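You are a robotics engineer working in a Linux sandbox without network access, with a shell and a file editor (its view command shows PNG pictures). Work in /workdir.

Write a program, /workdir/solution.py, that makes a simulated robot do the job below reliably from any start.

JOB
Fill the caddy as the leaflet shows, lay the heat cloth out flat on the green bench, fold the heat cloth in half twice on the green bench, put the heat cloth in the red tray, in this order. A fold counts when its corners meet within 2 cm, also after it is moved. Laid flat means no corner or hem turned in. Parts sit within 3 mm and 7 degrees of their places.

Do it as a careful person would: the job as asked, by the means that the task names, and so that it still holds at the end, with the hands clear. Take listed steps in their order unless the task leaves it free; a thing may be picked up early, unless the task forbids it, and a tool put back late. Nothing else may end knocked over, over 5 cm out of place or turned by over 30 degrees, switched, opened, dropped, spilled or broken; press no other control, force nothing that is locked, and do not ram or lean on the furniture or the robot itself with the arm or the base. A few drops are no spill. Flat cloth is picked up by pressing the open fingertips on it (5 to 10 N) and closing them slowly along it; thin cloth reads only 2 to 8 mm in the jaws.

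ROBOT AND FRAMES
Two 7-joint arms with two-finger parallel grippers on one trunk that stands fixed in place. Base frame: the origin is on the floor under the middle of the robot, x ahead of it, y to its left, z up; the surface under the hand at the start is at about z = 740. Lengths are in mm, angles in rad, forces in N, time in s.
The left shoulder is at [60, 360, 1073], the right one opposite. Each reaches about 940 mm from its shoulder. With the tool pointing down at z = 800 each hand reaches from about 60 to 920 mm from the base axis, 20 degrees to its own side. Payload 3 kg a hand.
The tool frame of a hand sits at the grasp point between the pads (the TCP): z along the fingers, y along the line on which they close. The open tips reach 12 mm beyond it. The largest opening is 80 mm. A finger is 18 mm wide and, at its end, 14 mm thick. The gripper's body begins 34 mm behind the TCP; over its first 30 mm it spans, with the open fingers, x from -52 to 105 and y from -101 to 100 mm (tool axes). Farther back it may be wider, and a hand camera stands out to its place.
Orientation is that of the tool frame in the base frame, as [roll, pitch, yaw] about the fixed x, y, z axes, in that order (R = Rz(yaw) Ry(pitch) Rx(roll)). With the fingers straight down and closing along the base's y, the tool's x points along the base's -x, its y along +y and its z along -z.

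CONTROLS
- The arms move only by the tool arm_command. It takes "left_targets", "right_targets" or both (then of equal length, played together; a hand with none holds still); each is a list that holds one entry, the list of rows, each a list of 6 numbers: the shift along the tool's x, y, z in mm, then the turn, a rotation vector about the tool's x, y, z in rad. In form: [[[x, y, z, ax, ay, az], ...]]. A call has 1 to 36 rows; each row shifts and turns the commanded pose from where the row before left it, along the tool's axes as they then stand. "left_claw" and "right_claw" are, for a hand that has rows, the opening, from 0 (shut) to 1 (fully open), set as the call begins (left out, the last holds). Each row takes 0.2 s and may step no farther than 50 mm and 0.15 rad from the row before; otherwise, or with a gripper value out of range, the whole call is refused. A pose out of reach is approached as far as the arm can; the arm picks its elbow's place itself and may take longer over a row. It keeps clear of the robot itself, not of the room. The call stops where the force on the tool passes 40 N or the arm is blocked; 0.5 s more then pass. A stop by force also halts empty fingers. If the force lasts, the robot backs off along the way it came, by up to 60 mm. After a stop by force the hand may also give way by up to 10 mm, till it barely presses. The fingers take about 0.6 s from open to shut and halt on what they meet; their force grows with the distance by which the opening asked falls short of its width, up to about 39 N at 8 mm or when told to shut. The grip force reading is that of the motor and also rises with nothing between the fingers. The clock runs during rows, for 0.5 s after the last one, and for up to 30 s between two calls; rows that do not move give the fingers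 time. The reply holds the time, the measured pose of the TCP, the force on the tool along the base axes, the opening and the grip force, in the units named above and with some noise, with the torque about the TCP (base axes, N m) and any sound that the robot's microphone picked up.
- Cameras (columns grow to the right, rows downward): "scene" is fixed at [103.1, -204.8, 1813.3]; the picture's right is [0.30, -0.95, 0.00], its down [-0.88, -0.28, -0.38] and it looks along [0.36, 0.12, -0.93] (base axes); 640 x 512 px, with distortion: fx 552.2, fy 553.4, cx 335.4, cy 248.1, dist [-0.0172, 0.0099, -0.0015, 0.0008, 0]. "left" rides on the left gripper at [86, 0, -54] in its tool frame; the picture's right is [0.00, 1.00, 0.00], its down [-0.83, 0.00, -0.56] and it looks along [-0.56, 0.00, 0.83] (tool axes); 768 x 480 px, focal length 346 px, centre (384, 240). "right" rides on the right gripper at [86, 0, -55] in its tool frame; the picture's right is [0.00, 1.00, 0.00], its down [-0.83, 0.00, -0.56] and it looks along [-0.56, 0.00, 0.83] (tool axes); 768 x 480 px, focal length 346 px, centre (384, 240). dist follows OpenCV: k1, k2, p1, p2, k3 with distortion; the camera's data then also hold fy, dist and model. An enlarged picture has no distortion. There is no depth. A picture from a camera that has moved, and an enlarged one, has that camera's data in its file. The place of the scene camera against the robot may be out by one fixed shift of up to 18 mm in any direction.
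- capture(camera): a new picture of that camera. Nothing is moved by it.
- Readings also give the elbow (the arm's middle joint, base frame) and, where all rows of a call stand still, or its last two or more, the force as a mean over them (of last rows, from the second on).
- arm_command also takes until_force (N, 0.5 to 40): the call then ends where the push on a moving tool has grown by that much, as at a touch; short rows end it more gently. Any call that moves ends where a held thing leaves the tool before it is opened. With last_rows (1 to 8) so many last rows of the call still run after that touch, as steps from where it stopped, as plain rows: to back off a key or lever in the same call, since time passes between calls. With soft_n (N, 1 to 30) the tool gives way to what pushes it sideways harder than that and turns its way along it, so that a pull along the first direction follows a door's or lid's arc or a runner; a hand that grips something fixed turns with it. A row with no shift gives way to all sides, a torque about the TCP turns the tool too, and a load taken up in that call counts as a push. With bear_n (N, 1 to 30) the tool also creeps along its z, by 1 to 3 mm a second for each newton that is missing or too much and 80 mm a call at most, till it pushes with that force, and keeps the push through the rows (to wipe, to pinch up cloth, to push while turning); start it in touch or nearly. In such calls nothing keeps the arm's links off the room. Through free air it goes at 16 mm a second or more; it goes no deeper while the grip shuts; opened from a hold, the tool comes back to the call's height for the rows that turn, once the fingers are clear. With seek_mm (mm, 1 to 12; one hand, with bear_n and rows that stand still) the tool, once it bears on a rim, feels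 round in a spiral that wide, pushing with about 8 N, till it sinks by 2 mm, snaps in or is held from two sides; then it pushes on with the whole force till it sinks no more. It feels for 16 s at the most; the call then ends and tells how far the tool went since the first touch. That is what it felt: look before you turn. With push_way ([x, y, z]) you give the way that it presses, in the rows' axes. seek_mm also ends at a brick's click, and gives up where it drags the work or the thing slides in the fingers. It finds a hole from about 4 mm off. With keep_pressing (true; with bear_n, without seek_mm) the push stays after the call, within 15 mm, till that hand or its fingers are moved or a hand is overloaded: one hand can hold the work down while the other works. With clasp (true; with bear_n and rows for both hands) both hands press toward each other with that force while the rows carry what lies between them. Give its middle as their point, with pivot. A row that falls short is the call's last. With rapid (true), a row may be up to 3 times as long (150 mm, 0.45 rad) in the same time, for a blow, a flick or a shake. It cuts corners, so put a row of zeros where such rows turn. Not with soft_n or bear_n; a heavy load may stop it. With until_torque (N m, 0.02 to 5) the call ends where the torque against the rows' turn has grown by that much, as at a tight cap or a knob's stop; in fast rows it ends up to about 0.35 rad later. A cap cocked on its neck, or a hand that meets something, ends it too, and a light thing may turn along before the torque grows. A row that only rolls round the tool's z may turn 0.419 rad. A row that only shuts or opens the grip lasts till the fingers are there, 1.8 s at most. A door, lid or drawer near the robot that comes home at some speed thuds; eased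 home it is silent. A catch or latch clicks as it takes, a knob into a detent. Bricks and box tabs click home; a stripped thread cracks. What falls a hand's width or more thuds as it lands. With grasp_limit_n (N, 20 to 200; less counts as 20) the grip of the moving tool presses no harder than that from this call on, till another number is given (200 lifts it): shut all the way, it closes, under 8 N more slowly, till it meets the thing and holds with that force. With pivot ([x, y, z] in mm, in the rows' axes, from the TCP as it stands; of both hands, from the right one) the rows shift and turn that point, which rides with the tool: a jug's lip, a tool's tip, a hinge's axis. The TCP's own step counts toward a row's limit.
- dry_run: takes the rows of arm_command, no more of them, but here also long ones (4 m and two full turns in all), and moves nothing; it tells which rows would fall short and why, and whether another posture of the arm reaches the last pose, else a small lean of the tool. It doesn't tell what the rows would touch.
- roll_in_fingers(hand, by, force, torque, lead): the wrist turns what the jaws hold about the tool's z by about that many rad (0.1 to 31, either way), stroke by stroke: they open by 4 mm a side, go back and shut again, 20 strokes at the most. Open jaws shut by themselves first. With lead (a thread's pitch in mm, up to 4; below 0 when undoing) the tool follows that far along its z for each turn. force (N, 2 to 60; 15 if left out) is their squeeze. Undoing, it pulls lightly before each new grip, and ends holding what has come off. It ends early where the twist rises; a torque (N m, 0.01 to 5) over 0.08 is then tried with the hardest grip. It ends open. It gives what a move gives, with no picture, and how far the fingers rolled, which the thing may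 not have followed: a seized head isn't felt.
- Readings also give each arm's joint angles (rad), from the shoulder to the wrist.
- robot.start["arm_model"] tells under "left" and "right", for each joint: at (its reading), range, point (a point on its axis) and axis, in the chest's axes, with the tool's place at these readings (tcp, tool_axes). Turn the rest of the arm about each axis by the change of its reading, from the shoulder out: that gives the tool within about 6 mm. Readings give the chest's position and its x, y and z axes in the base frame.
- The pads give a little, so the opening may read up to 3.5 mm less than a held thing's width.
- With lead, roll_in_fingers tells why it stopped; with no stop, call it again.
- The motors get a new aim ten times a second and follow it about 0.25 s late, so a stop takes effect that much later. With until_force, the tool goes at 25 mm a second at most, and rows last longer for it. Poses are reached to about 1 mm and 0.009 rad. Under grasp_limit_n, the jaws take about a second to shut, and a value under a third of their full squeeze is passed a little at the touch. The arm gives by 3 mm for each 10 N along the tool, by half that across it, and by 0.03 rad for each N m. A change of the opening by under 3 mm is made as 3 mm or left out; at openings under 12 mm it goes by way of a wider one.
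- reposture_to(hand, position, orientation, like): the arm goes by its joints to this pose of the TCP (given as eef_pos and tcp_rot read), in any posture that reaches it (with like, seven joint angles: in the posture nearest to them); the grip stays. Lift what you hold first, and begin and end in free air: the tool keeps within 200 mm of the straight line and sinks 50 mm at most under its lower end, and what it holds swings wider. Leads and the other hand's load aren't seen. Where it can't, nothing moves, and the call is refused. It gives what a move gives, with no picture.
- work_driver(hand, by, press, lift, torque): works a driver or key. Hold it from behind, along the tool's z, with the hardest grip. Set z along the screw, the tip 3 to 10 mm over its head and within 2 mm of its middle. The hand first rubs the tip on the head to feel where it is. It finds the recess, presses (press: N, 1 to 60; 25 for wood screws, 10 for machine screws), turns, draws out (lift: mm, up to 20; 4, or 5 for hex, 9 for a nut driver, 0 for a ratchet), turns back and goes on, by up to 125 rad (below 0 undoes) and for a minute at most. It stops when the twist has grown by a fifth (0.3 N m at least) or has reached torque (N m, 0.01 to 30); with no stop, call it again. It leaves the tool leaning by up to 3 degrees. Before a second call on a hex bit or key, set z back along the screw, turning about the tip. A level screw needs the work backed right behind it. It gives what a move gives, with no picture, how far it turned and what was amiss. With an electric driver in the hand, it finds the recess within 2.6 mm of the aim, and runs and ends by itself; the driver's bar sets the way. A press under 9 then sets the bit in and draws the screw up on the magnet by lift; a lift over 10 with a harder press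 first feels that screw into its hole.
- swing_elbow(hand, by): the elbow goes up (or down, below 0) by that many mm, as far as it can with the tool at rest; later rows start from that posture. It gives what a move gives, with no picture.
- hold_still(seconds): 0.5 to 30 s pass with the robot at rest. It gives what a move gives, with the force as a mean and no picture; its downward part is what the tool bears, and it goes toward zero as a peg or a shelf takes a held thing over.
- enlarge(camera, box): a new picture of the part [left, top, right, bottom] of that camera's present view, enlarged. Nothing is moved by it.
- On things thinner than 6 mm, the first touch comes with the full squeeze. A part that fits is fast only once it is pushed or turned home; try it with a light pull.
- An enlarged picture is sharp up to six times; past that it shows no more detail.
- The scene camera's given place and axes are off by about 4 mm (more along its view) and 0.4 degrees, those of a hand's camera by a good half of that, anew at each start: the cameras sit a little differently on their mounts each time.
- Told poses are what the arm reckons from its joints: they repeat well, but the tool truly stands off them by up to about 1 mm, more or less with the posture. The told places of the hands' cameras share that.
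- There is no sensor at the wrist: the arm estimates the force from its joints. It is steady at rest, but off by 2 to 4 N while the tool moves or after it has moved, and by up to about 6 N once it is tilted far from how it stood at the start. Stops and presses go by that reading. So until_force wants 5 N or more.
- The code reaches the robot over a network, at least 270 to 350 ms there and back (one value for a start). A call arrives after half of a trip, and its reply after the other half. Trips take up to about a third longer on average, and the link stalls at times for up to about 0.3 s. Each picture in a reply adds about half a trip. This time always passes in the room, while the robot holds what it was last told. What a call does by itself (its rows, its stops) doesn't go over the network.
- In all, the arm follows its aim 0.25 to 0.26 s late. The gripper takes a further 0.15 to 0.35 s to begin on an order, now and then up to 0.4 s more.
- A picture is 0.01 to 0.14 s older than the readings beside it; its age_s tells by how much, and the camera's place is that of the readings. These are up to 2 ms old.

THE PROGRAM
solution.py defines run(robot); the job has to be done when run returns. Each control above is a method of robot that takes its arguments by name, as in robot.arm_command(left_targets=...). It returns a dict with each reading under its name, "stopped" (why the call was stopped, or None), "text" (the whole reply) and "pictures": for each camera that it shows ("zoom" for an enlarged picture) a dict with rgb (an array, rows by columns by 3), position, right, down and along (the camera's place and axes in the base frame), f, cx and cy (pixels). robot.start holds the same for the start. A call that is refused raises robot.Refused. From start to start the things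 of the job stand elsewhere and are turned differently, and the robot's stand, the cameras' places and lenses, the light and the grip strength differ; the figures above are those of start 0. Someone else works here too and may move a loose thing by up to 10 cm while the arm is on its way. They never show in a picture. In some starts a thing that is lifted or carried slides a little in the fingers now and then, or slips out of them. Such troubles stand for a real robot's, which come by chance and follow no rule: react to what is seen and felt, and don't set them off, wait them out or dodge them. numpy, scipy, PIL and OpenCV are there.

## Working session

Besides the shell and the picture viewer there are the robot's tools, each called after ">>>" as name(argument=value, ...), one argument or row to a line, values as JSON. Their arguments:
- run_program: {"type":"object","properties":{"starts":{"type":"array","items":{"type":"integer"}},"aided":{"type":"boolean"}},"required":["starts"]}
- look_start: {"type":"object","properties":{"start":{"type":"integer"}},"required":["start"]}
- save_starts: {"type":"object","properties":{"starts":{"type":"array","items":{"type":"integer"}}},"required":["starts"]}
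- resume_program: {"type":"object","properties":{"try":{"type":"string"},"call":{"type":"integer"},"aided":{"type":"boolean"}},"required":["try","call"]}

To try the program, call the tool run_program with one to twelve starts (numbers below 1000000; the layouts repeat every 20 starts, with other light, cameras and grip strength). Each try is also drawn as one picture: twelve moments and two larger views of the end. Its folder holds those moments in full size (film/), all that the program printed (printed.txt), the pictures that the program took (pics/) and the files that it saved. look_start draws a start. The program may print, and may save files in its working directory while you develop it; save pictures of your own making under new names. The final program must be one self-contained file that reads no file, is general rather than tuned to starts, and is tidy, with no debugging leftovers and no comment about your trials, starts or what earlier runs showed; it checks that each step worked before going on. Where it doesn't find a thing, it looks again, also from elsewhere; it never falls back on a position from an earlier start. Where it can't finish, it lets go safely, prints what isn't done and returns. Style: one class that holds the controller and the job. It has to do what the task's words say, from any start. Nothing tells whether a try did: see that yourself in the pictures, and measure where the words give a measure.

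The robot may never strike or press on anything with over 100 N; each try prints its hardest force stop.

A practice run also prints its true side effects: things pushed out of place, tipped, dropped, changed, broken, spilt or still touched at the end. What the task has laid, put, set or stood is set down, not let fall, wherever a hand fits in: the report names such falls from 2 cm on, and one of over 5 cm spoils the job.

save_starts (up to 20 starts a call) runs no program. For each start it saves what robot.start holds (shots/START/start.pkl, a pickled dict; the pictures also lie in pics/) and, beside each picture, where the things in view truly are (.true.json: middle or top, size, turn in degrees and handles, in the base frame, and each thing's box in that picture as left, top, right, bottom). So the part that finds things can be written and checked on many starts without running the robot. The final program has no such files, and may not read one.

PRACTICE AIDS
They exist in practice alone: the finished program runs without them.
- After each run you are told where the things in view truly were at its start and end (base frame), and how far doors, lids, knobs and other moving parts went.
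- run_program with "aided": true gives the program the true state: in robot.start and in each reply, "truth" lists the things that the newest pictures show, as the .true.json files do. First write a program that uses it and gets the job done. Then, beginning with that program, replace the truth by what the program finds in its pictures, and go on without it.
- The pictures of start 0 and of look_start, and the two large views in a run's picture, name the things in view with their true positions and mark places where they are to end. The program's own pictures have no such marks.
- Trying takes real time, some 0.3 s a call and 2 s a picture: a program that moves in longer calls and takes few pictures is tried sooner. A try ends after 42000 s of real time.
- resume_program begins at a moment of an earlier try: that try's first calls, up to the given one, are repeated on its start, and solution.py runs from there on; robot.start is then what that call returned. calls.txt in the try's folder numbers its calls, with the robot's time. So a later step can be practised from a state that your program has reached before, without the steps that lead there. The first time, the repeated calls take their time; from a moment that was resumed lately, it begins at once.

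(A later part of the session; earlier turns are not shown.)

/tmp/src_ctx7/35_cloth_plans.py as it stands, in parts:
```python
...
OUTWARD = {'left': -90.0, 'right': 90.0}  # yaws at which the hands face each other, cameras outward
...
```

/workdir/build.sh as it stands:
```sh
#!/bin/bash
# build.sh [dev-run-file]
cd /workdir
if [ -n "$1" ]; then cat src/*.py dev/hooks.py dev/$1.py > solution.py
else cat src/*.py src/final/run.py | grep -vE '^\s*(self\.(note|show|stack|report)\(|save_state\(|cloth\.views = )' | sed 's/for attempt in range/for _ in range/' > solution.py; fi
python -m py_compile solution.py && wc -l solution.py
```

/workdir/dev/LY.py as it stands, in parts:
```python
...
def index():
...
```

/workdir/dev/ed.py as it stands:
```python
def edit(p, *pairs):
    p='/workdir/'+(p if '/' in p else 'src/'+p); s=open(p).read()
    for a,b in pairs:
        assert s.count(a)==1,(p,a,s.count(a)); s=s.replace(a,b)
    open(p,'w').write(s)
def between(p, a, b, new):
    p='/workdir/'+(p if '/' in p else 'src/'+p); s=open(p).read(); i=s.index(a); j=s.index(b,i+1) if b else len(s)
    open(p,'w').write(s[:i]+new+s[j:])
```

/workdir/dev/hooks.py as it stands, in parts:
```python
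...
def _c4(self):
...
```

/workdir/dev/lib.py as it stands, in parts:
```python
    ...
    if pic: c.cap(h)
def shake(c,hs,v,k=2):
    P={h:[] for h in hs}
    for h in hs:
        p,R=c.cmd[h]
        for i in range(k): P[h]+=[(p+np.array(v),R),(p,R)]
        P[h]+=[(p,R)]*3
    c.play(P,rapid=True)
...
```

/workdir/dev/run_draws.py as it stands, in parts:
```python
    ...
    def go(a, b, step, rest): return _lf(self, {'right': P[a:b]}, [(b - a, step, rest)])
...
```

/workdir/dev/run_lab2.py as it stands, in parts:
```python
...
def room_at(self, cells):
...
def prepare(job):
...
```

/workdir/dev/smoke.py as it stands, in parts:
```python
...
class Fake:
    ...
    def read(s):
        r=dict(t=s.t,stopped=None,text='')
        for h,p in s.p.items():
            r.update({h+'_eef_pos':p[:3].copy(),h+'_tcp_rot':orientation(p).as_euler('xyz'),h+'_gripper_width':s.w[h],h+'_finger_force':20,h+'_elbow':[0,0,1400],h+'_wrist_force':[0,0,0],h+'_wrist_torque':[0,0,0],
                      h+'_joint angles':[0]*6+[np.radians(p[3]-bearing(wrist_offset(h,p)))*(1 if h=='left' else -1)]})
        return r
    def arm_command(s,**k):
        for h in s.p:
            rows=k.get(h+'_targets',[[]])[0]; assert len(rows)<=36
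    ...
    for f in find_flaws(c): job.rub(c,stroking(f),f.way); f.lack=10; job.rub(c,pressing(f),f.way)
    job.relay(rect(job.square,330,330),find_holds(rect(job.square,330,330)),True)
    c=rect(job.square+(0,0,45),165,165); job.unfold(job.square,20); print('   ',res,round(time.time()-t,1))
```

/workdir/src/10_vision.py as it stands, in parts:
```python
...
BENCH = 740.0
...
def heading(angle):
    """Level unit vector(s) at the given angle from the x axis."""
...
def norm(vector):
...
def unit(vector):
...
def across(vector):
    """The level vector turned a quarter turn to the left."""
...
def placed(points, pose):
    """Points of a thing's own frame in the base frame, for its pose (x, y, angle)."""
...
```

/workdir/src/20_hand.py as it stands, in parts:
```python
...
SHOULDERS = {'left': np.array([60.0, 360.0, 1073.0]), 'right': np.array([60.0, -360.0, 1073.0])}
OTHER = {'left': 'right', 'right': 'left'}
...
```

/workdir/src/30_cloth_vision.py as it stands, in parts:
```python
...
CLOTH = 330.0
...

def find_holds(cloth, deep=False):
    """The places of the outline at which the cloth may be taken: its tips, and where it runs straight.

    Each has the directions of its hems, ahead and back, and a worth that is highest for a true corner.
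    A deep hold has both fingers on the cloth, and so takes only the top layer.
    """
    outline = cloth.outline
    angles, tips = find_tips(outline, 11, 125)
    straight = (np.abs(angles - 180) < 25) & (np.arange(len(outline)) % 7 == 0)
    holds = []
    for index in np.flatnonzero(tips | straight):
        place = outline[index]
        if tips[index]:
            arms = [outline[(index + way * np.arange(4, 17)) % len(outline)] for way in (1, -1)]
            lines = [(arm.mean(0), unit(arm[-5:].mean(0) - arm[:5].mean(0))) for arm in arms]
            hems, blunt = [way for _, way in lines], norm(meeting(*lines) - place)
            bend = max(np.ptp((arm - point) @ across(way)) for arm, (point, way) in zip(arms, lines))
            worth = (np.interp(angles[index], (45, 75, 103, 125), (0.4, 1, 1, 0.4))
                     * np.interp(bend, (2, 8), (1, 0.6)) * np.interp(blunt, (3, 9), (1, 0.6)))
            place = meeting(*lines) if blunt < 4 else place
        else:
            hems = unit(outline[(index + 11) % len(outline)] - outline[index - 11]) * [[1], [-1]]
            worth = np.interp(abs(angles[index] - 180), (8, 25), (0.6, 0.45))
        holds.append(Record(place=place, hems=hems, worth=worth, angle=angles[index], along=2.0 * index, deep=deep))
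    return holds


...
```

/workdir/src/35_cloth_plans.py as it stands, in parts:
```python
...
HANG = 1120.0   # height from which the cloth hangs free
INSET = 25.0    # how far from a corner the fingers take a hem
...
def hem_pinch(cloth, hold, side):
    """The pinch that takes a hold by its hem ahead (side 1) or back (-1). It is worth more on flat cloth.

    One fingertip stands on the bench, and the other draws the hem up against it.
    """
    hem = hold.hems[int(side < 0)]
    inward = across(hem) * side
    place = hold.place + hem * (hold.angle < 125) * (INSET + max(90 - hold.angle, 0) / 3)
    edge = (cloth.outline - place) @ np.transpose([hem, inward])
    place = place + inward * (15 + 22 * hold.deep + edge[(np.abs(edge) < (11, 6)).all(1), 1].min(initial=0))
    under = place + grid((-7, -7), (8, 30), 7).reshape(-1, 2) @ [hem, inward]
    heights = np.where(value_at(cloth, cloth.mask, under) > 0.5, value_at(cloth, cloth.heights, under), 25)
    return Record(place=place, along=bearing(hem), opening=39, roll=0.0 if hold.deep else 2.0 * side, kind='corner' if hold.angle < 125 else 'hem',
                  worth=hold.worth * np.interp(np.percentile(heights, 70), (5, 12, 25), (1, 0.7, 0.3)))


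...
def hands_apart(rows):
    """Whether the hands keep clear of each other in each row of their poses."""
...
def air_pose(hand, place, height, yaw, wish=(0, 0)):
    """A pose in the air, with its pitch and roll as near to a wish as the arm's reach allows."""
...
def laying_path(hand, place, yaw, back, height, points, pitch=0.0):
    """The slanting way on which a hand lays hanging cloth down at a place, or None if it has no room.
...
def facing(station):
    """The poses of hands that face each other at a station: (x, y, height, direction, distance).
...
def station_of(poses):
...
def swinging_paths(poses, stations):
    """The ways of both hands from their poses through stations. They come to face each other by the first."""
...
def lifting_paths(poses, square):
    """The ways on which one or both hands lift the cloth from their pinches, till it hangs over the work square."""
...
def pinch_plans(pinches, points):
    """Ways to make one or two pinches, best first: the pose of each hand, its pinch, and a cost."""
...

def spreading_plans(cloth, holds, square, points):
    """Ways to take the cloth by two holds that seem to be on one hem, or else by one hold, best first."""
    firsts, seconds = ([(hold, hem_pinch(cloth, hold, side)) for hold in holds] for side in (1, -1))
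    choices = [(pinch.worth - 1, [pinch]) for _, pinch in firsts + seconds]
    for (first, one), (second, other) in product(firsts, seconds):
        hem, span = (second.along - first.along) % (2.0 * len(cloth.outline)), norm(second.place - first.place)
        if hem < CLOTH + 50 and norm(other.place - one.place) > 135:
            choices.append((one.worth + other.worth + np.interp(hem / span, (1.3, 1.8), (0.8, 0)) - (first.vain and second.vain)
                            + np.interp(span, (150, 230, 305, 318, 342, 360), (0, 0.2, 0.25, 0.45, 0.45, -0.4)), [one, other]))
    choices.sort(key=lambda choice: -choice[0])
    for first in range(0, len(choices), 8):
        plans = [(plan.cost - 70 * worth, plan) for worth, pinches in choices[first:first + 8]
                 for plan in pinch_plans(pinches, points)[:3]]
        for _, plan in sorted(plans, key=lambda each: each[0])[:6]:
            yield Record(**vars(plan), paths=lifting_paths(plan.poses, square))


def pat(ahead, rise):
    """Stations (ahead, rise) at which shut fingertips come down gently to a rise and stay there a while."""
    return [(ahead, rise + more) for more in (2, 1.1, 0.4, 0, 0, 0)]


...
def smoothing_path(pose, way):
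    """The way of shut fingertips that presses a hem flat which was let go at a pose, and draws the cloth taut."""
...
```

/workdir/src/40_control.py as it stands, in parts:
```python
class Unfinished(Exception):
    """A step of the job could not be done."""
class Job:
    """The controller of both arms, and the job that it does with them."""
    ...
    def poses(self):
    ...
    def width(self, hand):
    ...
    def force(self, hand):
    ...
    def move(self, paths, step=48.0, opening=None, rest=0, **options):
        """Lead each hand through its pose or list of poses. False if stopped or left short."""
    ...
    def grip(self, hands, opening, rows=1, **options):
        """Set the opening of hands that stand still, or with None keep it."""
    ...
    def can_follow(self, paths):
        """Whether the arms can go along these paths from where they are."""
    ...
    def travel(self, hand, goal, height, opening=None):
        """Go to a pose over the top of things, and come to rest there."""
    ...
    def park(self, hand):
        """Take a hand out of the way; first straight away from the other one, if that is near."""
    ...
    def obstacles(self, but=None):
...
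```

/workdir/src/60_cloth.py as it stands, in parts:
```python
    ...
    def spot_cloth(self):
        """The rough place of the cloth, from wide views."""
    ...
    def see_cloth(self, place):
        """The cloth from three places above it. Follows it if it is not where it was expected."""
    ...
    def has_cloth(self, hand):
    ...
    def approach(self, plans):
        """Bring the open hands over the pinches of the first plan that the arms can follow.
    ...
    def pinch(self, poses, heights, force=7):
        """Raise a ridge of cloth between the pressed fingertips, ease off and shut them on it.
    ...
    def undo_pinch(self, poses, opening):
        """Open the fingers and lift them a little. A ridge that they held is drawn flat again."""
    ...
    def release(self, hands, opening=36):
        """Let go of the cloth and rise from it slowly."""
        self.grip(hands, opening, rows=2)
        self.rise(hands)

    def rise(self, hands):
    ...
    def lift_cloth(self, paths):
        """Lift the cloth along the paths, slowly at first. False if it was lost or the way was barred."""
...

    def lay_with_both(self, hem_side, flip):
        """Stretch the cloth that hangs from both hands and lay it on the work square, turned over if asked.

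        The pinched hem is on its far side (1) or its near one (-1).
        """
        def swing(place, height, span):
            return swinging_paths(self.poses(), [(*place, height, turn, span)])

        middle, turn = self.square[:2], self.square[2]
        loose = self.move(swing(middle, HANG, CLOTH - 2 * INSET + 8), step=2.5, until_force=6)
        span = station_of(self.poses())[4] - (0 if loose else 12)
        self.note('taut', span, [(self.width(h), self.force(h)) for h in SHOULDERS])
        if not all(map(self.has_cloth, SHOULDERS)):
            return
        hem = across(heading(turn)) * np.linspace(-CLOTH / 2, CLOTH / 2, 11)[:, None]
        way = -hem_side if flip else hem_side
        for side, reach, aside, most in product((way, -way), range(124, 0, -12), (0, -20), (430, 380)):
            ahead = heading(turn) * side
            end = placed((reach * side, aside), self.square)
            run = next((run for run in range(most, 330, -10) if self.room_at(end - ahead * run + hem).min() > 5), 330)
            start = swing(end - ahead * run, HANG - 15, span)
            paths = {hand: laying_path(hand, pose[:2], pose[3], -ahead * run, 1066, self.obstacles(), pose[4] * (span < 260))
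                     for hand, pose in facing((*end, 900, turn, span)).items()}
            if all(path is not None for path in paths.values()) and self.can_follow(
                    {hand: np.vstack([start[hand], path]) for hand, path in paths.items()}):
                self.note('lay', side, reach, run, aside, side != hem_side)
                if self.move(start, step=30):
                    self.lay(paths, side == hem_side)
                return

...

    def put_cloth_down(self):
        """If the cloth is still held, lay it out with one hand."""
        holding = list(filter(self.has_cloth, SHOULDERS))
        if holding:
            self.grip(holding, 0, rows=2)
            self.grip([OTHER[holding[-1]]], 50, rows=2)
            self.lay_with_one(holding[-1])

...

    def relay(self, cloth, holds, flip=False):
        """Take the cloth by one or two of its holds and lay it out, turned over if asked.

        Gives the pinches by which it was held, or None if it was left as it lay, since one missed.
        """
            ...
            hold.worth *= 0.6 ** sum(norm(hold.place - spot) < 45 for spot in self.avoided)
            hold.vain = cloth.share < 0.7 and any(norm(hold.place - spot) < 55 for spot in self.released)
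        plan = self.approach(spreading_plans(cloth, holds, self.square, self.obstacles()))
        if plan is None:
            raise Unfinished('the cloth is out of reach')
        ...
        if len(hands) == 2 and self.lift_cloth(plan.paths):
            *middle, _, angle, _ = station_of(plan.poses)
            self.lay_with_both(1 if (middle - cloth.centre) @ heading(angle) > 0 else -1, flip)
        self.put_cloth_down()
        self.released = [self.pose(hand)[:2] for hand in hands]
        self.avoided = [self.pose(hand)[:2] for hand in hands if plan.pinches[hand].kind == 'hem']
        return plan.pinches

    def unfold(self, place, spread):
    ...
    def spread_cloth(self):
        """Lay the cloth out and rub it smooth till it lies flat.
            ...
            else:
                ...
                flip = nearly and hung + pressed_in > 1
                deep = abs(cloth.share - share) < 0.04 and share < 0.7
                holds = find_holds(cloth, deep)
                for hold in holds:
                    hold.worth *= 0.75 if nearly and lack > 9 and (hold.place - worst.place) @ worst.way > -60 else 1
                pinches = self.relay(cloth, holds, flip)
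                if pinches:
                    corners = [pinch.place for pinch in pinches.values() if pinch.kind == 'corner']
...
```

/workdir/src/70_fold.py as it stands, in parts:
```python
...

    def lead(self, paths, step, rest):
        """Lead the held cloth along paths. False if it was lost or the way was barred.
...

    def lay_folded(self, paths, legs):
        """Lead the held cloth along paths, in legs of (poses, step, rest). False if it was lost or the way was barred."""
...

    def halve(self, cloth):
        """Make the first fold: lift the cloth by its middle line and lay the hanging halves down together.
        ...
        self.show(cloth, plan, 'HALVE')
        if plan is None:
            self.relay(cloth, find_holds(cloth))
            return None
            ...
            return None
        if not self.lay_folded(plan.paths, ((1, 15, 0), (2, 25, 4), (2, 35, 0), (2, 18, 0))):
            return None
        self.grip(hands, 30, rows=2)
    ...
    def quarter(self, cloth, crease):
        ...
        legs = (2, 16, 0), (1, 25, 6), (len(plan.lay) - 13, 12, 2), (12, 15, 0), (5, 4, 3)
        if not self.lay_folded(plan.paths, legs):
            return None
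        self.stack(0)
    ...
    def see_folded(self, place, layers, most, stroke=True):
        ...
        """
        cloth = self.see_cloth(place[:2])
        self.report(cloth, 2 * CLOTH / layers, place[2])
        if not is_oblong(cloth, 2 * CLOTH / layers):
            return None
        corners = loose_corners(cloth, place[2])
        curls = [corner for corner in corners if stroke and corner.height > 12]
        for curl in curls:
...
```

```bash
cd /workdir; python - <<'E'
import sys; sys.path.insert(0,'dev')
from ed import *
edit('35_cloth_plans.py',
("place = place + inward * (15 + 22 * hold.deep + edge","place = place + inward * (15 + 18 * hold.deep + edge"),
("opening=39, roll","opening=39 + 3 * hold.deep, roll"))
between('35_cloth_plans.py','def spreading_plans','def pat(','''def hem_choices(cloth, holds):
    """Pinches at two holds that seem to be on one hem, or else at one hold, with their worth."""
    firsts, seconds = ([(hold, hem_pinch(cloth, hold, side)) for hold in holds] for side in (1, -1))
    choices = [(pinch.worth - 1, [pinch]) for _, pinch in firsts + seconds]
    for (first, one), (second, other) in product(firsts, seconds):
        hem, span = (second.along - first.along) % (2.0 * len(cloth.outline)), norm(second.place - first.place)
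        if hem < CLOTH + 50 and norm(other.place - one.place) > 135:
            choices.append((one.worth + other.worth + np.interp(hem / span, (1.3, 1.8), (0.8, 0)) - (first.vain and second.vain)
                            + np.interp(span, (150, 230, 305, 318, 342, 360), (0, 0.2, 0.25, 0.45, 0.45, -0.4)), [one, other]))
    return choices


def bundle_choices(cloth, holds, released):
    """Pinches that open a bundle which was let go at one or two places, with their worth.

    What trailed farthest is a true corner, and the bundle is hung from that. If it is so long that it has just hung
    from one, it is stretched between that one and a far tip, best at a hem's length.
    """
    line = np.linspace(released[0], released[-1], 9)
    pinches = [(norm(line - hold.place).min(), hem_pinch(cloth, hold, side)) for hold in holds for side in (1, -1)]
    length = max(reach for reach, _ in pinches)
    choices = [(pinch.worth / 2 + (reach - length) / 100 - 0.5, [pinch]) for reach, pinch in pinches]
    for (near, one), (far, other) in product(pinches, repeat=2):
        if len(released) == 1 and length > 355 and near < 70 and far > 255 and other.kind == 'corner':
            choices.append((one.worth / 2 - near / 200 + other.worth + np.interp(far, (330, 390), (0.5, 0)), [one, other]))
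    return choices


def spreading_plans(choices, square, points):
    """Ways to make the pinches of one of the choices and lift the cloth, best first."""
    choices = sorted(choices, key=lambda choice: -choice[0])
    for first in range(0, len(choices), 8):
        plans = [(plan.cost - 70 * worth, plan) for worth, pinches in choices[first:first + 8]
                 for plan in pinch_plans(pinches, points)[:3]]
        for _, plan in sorted(plans, key=lambda each: each[0])[:6]:
            plan.paths = lifting_paths(plan.poses, square)
            if hands_apart(zip(*plan.paths.values())):
                yield plan


''')
edit('30_cloth_vision.py',
("holds.append(Record(place=place, hems=hems, worth=worth, angle=angles[index], along=2.0 * index, deep=deep))",
 "holds.append(Record(place=place, hems=hems, worth=worth, angle=angles[index], along=2.0 * index,\n                            deep=deep * (angles[index] > 65), vain=False))"),
("def find_holds(cloth, deep=False):","def find_holds(cloth, deep=0):"),
("A deep hold has both fingers on the cloth, and so takes only the top layer.","A hold that is one or two steps deep has both fingers on the cloth, and so takes only the top layer."))
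between('60_cloth.py','    def lay_with_both','    def put_cloth_down','''    def shake(self, hands):
        """Shake the hanging cloth, so that folds which hold each other shut fall open."""
        swings = np.outer((0.5, -1, 1, -1, 1, -1, 0.5, 0), np.r_[50 * heading(self.square[2]), 0, 0, 0, 0])
        self.move({hand: self.pose(hand) + swings for hand in hands}, step=110, rest=8, rapid=True)

    def lay_with_both(self, hem_side, flip, bundled):
        """Stretch the cloth that hangs from both hands and lay it on the work square, turned over if asked.

        The pinched hem is on its far side (1) or its near one (-1).
        """
        def swing(place, height, span):
            return swinging_paths(self.poses(), [(*place, height, turn, span)])

        middle, turn = self.square[:2], self.square[2]
        loose = self.move(swing(middle, HANG, 400 if bundled else CLOTH - 2 * INSET + 8), step=2.5, until_force=6)
        taut = station_of(self.poses())[4] - (0 if loose else 12)
        self.note('taut', taut, [(self.width(h), self.force(h)) for h in SHOULDERS])
        if bundled and self.move(swing(middle, HANG, taut - 15)):
            self.shake(SHOULDERS)
        if not all(map(self.has_cloth, SHOULDERS)):
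            return
        hem = across(heading(turn)) * np.linspace(-CLOTH / 2, CLOTH / 2, 11)[:, None]
        way, spans = -hem_side if flip else hem_side, np.arange(taut, min(taut, 290) - 1, -50)
        for side, reach, aside, span, most in product((way, -way), range(124, 0, -12), (0, -20), spans, (430, 380)):
            ahead = heading(turn) * side
            end = placed((reach * side, aside), self.square)
            run = next((run for run in range(most, 330, -10) if self.room_at(end - ahead * run + hem).min() > 5), 330)
            start = swing(end - ahead * run, HANG - 15, span)
            paths = {hand: laying_path(hand, pose[:2], pose[3], -ahead * run, 1066, self.obstacles(), pose[4] * (span < 260))
                     for hand, pose in facing((*end, 900, turn, span)).items()}
            if all(path is not None for path in paths.values()) and self.can_follow(
                    {hand: np.vstack([start[hand], path]) for hand, path in paths.items()}):
                self.note('lay', side, reach, run, aside, span, side != hem_side)
                if self.lead(start, 30):
                    self.lay(paths, side == hem_side)
                return

    def lay(self, paths, hem_ahead):
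        """Let the hanging cloth come to rest at the start of the paths, lay it down along them, and let go.

        A pinched hem that is ahead would fall under the cloth. So it is drawn out and pressed flat.
        """
        if self.lead_in_legs(paths, ((1, 30, 3), (2, 20, 0), (3, 48, 0), (1, 10, 0))) and hem_ahead:
            self.note('laid', [self.width(h) for h in paths])
            ends = {hand: path[-1] - (0, 0, 5, 0, 0, 0) for hand, path in paths.items()}
            self.undo_pinch(ends, 54)
            self.grip(ends, 0, rows=2)
            if not any(map(self.has_cloth, paths)):
                self.move({hand: smoothing_path(end, unit((end - paths[hand][-2])[:2])) for hand, end in ends.items()},
                          step=4, until_force=25)
        if all(self.pose(hand)[2] < BENCH + 60 for hand in paths):
            self.release(paths, 36 * any(map(self.has_cloth, paths)))

    def lay_with_one(self, hand):
        """Lift the cloth by one point, shake it and lay it across the work square. If that fails, let it sink there."""
        self.park(OTHER[hand])
        if self.lift_cloth(lifting_paths({hand: self.pose(hand)}, self.square)):
            self.shake([hand])
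        middle, angles = self.square[:2], self.square[2] + np.array([45, -45, 20, -20, 0]) * (1 if hand == 'left' else -1)
        paths = (laying_path(hand, middle + heading(angle) * reach, angle - OUTWARD[OTHER[hand]],
                             -(reach + 270) * heading(angle), 1210, self.obstacles())
                 for reach in range(220, 0, -30) for angle in angles)
        for path in islice((path for path in paths if path is not None and self.can_follow({hand: path})), 1):
            self.note('one', path[-1], path[0])
            self.lay({hand: path}, False)
        if self.has_cloth(hand):
            self.note('SINK')
            self.travel(hand, air_pose(hand, middle, BENCH + 50, self.pose(hand)[3]), 1000)
            self.release([hand])

''')
edit('60_cloth.py',("angle - OUTWARD[OTHER[hand]]","angle + OUTWARD[hand]"))
between('60_cloth.py','    def relay(','        if plan is None:','''    def relay(self, cloth, choices, flip=False):
        """Take the cloth by the pinches of one of the choices and lay it out, turned over if asked.

        Gives the pinches by which it was held, or None if it was left as it lay, since one missed.
        """
        choices = [(worth - 0.4 * sum(norm(pinch.place - spot) < 45 for pinch in pinches for spot in self.avoided), pinches)
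                   for worth, pinches in choices]
        plan = self.approach(spreading_plans(choices, self.square, self.obstacles()))
''')
edit('60_cloth.py',
("""            *middle, _, angle, _ = station_of(plan.poses)
            self.lay_with_both(1 if (middle - cloth.centre) @ heading(angle) > 0 else -1, flip)
        self.put_cloth_down()
        self.released = [self.pose(hand)[:2] for hand in hands]
""","""            *middle, _, angle, _ = station_of(plan.poses)
            self.lay_with_both(1 if (middle - cloth.centre) @ heading(angle) > 0 else -1, flip, self.released and cloth.share < 0.7)
        self.put_cloth_down()
"""),
("""        self.grip(hands, opening, rows=2)
        self.rise(hands)
""","""        self.released = [self.pose(hand)[:2] for hand in hands]
        self.grip(hands, opening, rows=2)
        self.rise(hands)
"""),
("""        cloth = self.see_cloth(place[:2])
        holds = find_holds(cloth, deep=True)
        depths = [hold.place @ heading(place[2]) + 15 * (hold.angle > 125) for hold in holds]
        with suppress(Unfinished):
            self.relay(cloth, [hold for hold, depth in zip(holds, depths) if depth < min(depths) + spread])
""","""        for deep in (1, 2, 1, 2):
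            cloth = self.see_cloth(place[:2])
            holds = find_holds(cloth, deep)
            depths = [hold.place @ heading(place[2]) + 15 * (hold.angle > 125) for hold in holds]
            holds, self.avoided = [hold for hold, depth in zip(holds, depths) if depth < min(depths) + spread], []
            with suppress(Unfinished):
                if self.relay(cloth, hem_choices(cloth, holds)):
                    return
"""),
("""                deep = abs(cloth.share - share) < 0.04 and share < 0.7
""","""                bundled = cloth.share < 0.45 and self.released
                deep = abs(cloth.share - share) < 0.04 and share < 0.7 and not bundled
"""),
("""                pinches = self.relay(cloth, holds, flip)
""","""                    hold.vain = cloth.share < 0.7 and any(norm(hold.place - spot) < 55 for spot in self.released)
                pinches = self.relay(cloth, bundle_choices(cloth, holds, self.released) if bundled else hem_choices(cloth, holds), flip)
"""))
# move lead() before its first use and split off the legs
s=open('src/70_fold.py').read(); i=s.index('    def lead('); j=s.index('    def lay_folded'); k=s.index('    def halve')
lead=s[i:j].replace('def lead(self, paths, step, rest):','def lead(self, paths, step, rest=0):')
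s=s[:i]+s[k:]
s=s.replace("self.relay(cloth, find_holds(cloth))","self.relay(cloth, hem_choices(cloth, find_holds(cloth)))")
s=s.replace("""        if not self.lay_folded(plan.paths, ((1, 15, 0), (2, 25, 4), (2, 35, 0), (2, 18, 0))):
""","""        if not self.lead_in_legs(plan.paths, ((1, 15, 0), (2, 25, 4), (2, 35, 0), (2, 18, 0))):
            self.put_cloth_down()
""").replace("""        if not self.lay_folded(plan.paths, legs):
""","""        if not self.lead_in_legs(plan.paths, legs):
            self.put_cloth_down()
""")
open('src/70_fold.py','w').write(s)
edit('60_cloth.py',('    def shake(', lead+'''    def lead_in_legs(self, paths, legs):
        """Lead the held cloth along paths, in legs of (poses, step, rest). False if it was lost or the way was barred."""
        ends = np.cumsum([leg[0] for leg in legs])
        return all(self.lead({hand: path[end - count:end] for hand, path in paths.items()}, step, rest)
                   for end, (count, step, rest) in zip(ends, legs))

    def shake('''))
edit('dev/hooks.py',("""            return r
        return g
def ortho""","""            if 'left_eef_pos' in r and n not in ('capture', 'enlarge'):
                ex = [l[:200] for l in r['text'].split('\\n') if l and not l.startswith(('t:', 'left_', 'right_', 'stops so far', 'chest', 'left joints', 'right joints'))]
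                a = {q: (len(v[0]) if 'targets' in q else round(v * 80, 1) if 'claw' in q else v) for q, v in k.items()}
                with open('trace.txt', 'a') as o: o.write(f"{r['t']:.1f} {n[:5]} {a} " + ' | '.join(f"{np.round(r[h + '_eef_pos'], 1).tolist()} w{r[h + '_gripper_width']} g{r[h + '_finger_force']} F{np.round(r[h + '_wrist_force']).astype(int).tolist()} q{np.round(r[h + '_joint angles'], 1).tolist()} e{np.round(r[h + '_elbow']).astype(int).tolist()}" for h in ('left', 'right')) + f' {ex}\\n')
            return r
        return g
def ortho"""))
E
cat dev/lab_c.py - > dev/run_lab2.py <<'E'
def depths(job, hands):
    X = _c4(job)
    if X is None:
        job.robot.capture(camera=hands[0]); X = [np.array(t['own_corners']) for t in job.robot.last_truth if 'own_corners' in t]
        if not X: return None
        X = X[0]
    return (job.pose(hands[0])[2] - X[:, 2]).round(), norm(X - np.roll(X, 1, 0)).round()
_shake = Job.shake
def shake(self, hands):
    hands = list(hands); self.note('hung', len(hands), depths(self, hands))
    _shake(self, hands); self.note('shaken', depths(self, hands), [self.width(h) for h in hands])
    if len(hands) == 1:
        self.move({h: self.pose(h) + np.outer((1, 0, 1, 0, 1, 0), (0, 0, 90, 0, 0, 0)) for h in hands}, step=110, rest=8, rapid=True)
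        self.note('bounced', depths(self, hands), [self.width(h) for h in hands])
Job.shake = shake
_see = Job.see_cloth
def _limited(self, place):
    if self.readings['t'] > 720: raise Unfinished('dev time limit')
    return _see(self, place)
Job.see_cloth = _limited
def body(job):
    prepare(job); c = job.see_cloth(job.spot_cloth())
    job.relay(c, [ch for ch in hem_choices(c, [h for h in find_holds(c) if h.angle > 125 and h.place[1] > c.centre[1] - 40]) if len(ch[1]) == 1])
    job.spread_cloth(); job.note('ALL DONE')
E
./build.sh run_lab2; grep -n "find_holds\|relay" dev/smoke.py | cut -c1-150; sed -i 's/job.relay(rect(job.square,330,330),find_holds(rect(job.square,330,330)),True)/c=rect(job.square,330,330); job.relay(c,hem_choices(c,find_holds(c)),True); c=rect(job.square+(0,0,45),420,90); job.released=[placed((190,0),job.square+(0,0,45))]; job.relay(c,bundle_choices(c,find_holds(c),job.released))/' dev/smoke.py; B=run_all python dev/smoke.py $(cat dev/layout_runs.txt | tr ' ' '\n' | head -5) 2>&1 | cut -c1-330; grep -E "\] (one|lay|SINK)" /tmp/smoke/log.txt | cut -c1-150; ./build.sh run_lab2
```

```text
2577 solution.py
53:    job.relay(rect(job.square,330,330),find_holds(rect(job.square,330,330)),True)
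2551 solution.py
start240 [ 437. -486.    0.] sq [ 490. -190.   20.] half [510. -70.  18.] q (array([ 522., -287.,  200.]), 45, ('r', 22, array([ 722., -588.]), -173)) [  -6.  -18. -134.] [90, 14, 0] 3.3
Traceback (most recent call last):
  File "/workdir/dev/smoke.py", line 53, in <module>
    c=rect(job.square,330,330); job.relay(c,hem_choices(c,find_holds(c)),True); c=rect(job.square+(0,0,45),420,90); job.released=[placed((190,0),job.square+(0,0,45))]; job.relay(c,bundle_choices(c,find_holds(c),job.released))
                                                                                                                                                                        ~~~~~~~~~^^^^^^^^^^^^^^^^^^^^^^^^^^^^^^^^^^^^^^^^^^^^^^^^
  File "<string>", line 2143, in relay
  File "<string>", line 2049, in lay_with_both
  File "<string>", line 2034, in shake
  File "<string>", line 2430, in g
  File "<string>", line 2430, in g
  File "<string>", line 1409, in move
  File "/workdir/dev/smoke.py", line 31, in _cloth_w
    r=_ac(s, **k)
  File "/workdir/dev/smoke.py", line 18, in arm_command
    r=np.array(r); assert norm(r[:3])<=50 and norm(r[3:])<=0.15,r
                          ^^^^^^^^^^^^^^^^^^^^^^^^^^^^^^^^^^^^^
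AssertionError: [  0. -75.  -0.   0.   0.   0.]
2577 solution.py
```

```bash
cd /workdir; sed -i 's/assert norm(r\[:3\])<=50 and/assert norm(r[:3])<=(150 if k.get("rapid") else 50) and/' dev/smoke.py; python - <<'E'
import sys; sys.path.insert(0,'dev')
from ed import *
edit('60_cloth.py',("angle + OUTWARD[hand],\n                             -(reach","angle, -(reach"))
E
B=run_all python dev/smoke.py $(cat dev/layout_runs.txt | tr ' ' '\n' | head -5) 2>&1 | cut -c1-330; grep -E "\] (one|lay|SINK)" /tmp/smoke/log.txt | cut -c1-150; ./build.sh run_lab2
```

```text
2550 solution.py
start240 [ 437. -486.    0.] sq [ 490. -190.   20.] half [510. -70.  18.] q (array([ 522., -287.,  200.]), 45, ('r', 22, array([ 722., -588.]), -173)) [  -6.  -18. -134.] [90, 14, 0] 3.2
    [('rub', 2, 1), ('rub', 2, 2), ('rub', 2, 1), ('rub', 2, 2), ('FLIP co1.0 co1.0', 2, 2), ('co1.0 co1.0', 2, 0), ('co1.0', 1, 0)] 3.9
start221 [ 542. -435.    0.] sq [530.  10.   0.] half [570. -70.  -2.] q (array([ 617., -168.,  -70.]), -45, ('r', 22, array([260., -40.]), -185)) [  -5.   -4. -135.] [90, 0, 0] 3.0
    [('rub', 2, 0), ('rub', 2, 0), ('rub', 2, 0), ('rub', 2, 0), ('FLIP co1.0 co1.0', 2, 0), ('co1.0 co1.0', 2, 0), ('co1.0', 1, 0)] 3.5
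start242 [ 590. -336.    0.] sq [570.   0.   0.] half [610. -70.  -2.] q (array([667., -69., -70.]), -45, ('r', 22, array([310.,  59.]), -170)) [  -5.   -5. -135.] [90, 0, 0] 3.0
    [('rub', 2, 0), ('rub', 2, 0), ('rub', 2, 4), ('rub', 2, 0), ('FLIP co1.0 co1.0', 2, 0), ('co1.0 co1.0', 2, 2), ('co1.0', 1, 0)] 3.6
start243 [ 440. -333.    0.] sq [520. -60.   0.] half [490. -70.  -2.] q (array([ 555., -134.,  200.]), 45, ('r', 22, array([ 755., -435.]), -177)) [  -5.  -19. -135.] [90, 14, 0] 3.3
    [('rub', 2, 0), ('rub', 2, 0), ('rub', 2, 0), ('rub', 2, 0), ('FLIP co1.0 co1.0', 2, 0), ('co1.0 co1.0', 2, 0), ('co1.0', 1, 0)] 4.2
start244 [ 539. -438.    0.] sq [ 540. -190.    5.] half [ 570. -150.    3.] q (array([ 617., -171.,  -70.]), -45, ('r', 22, array([260., -43.]), -184)) [  -5.   -5. -135.] [90, 0, 0] 3.5
    [('rub', 2, 0), ('rub', 2, 1), ('rub', 2, 0), ('rub', 2, 1), ('FLIP co1.0 co1.0', 2, 1), ('co1.0 co1.0', 2, 0), ('co1.0', 1, 0)] 4.2
2576 solution.py
```

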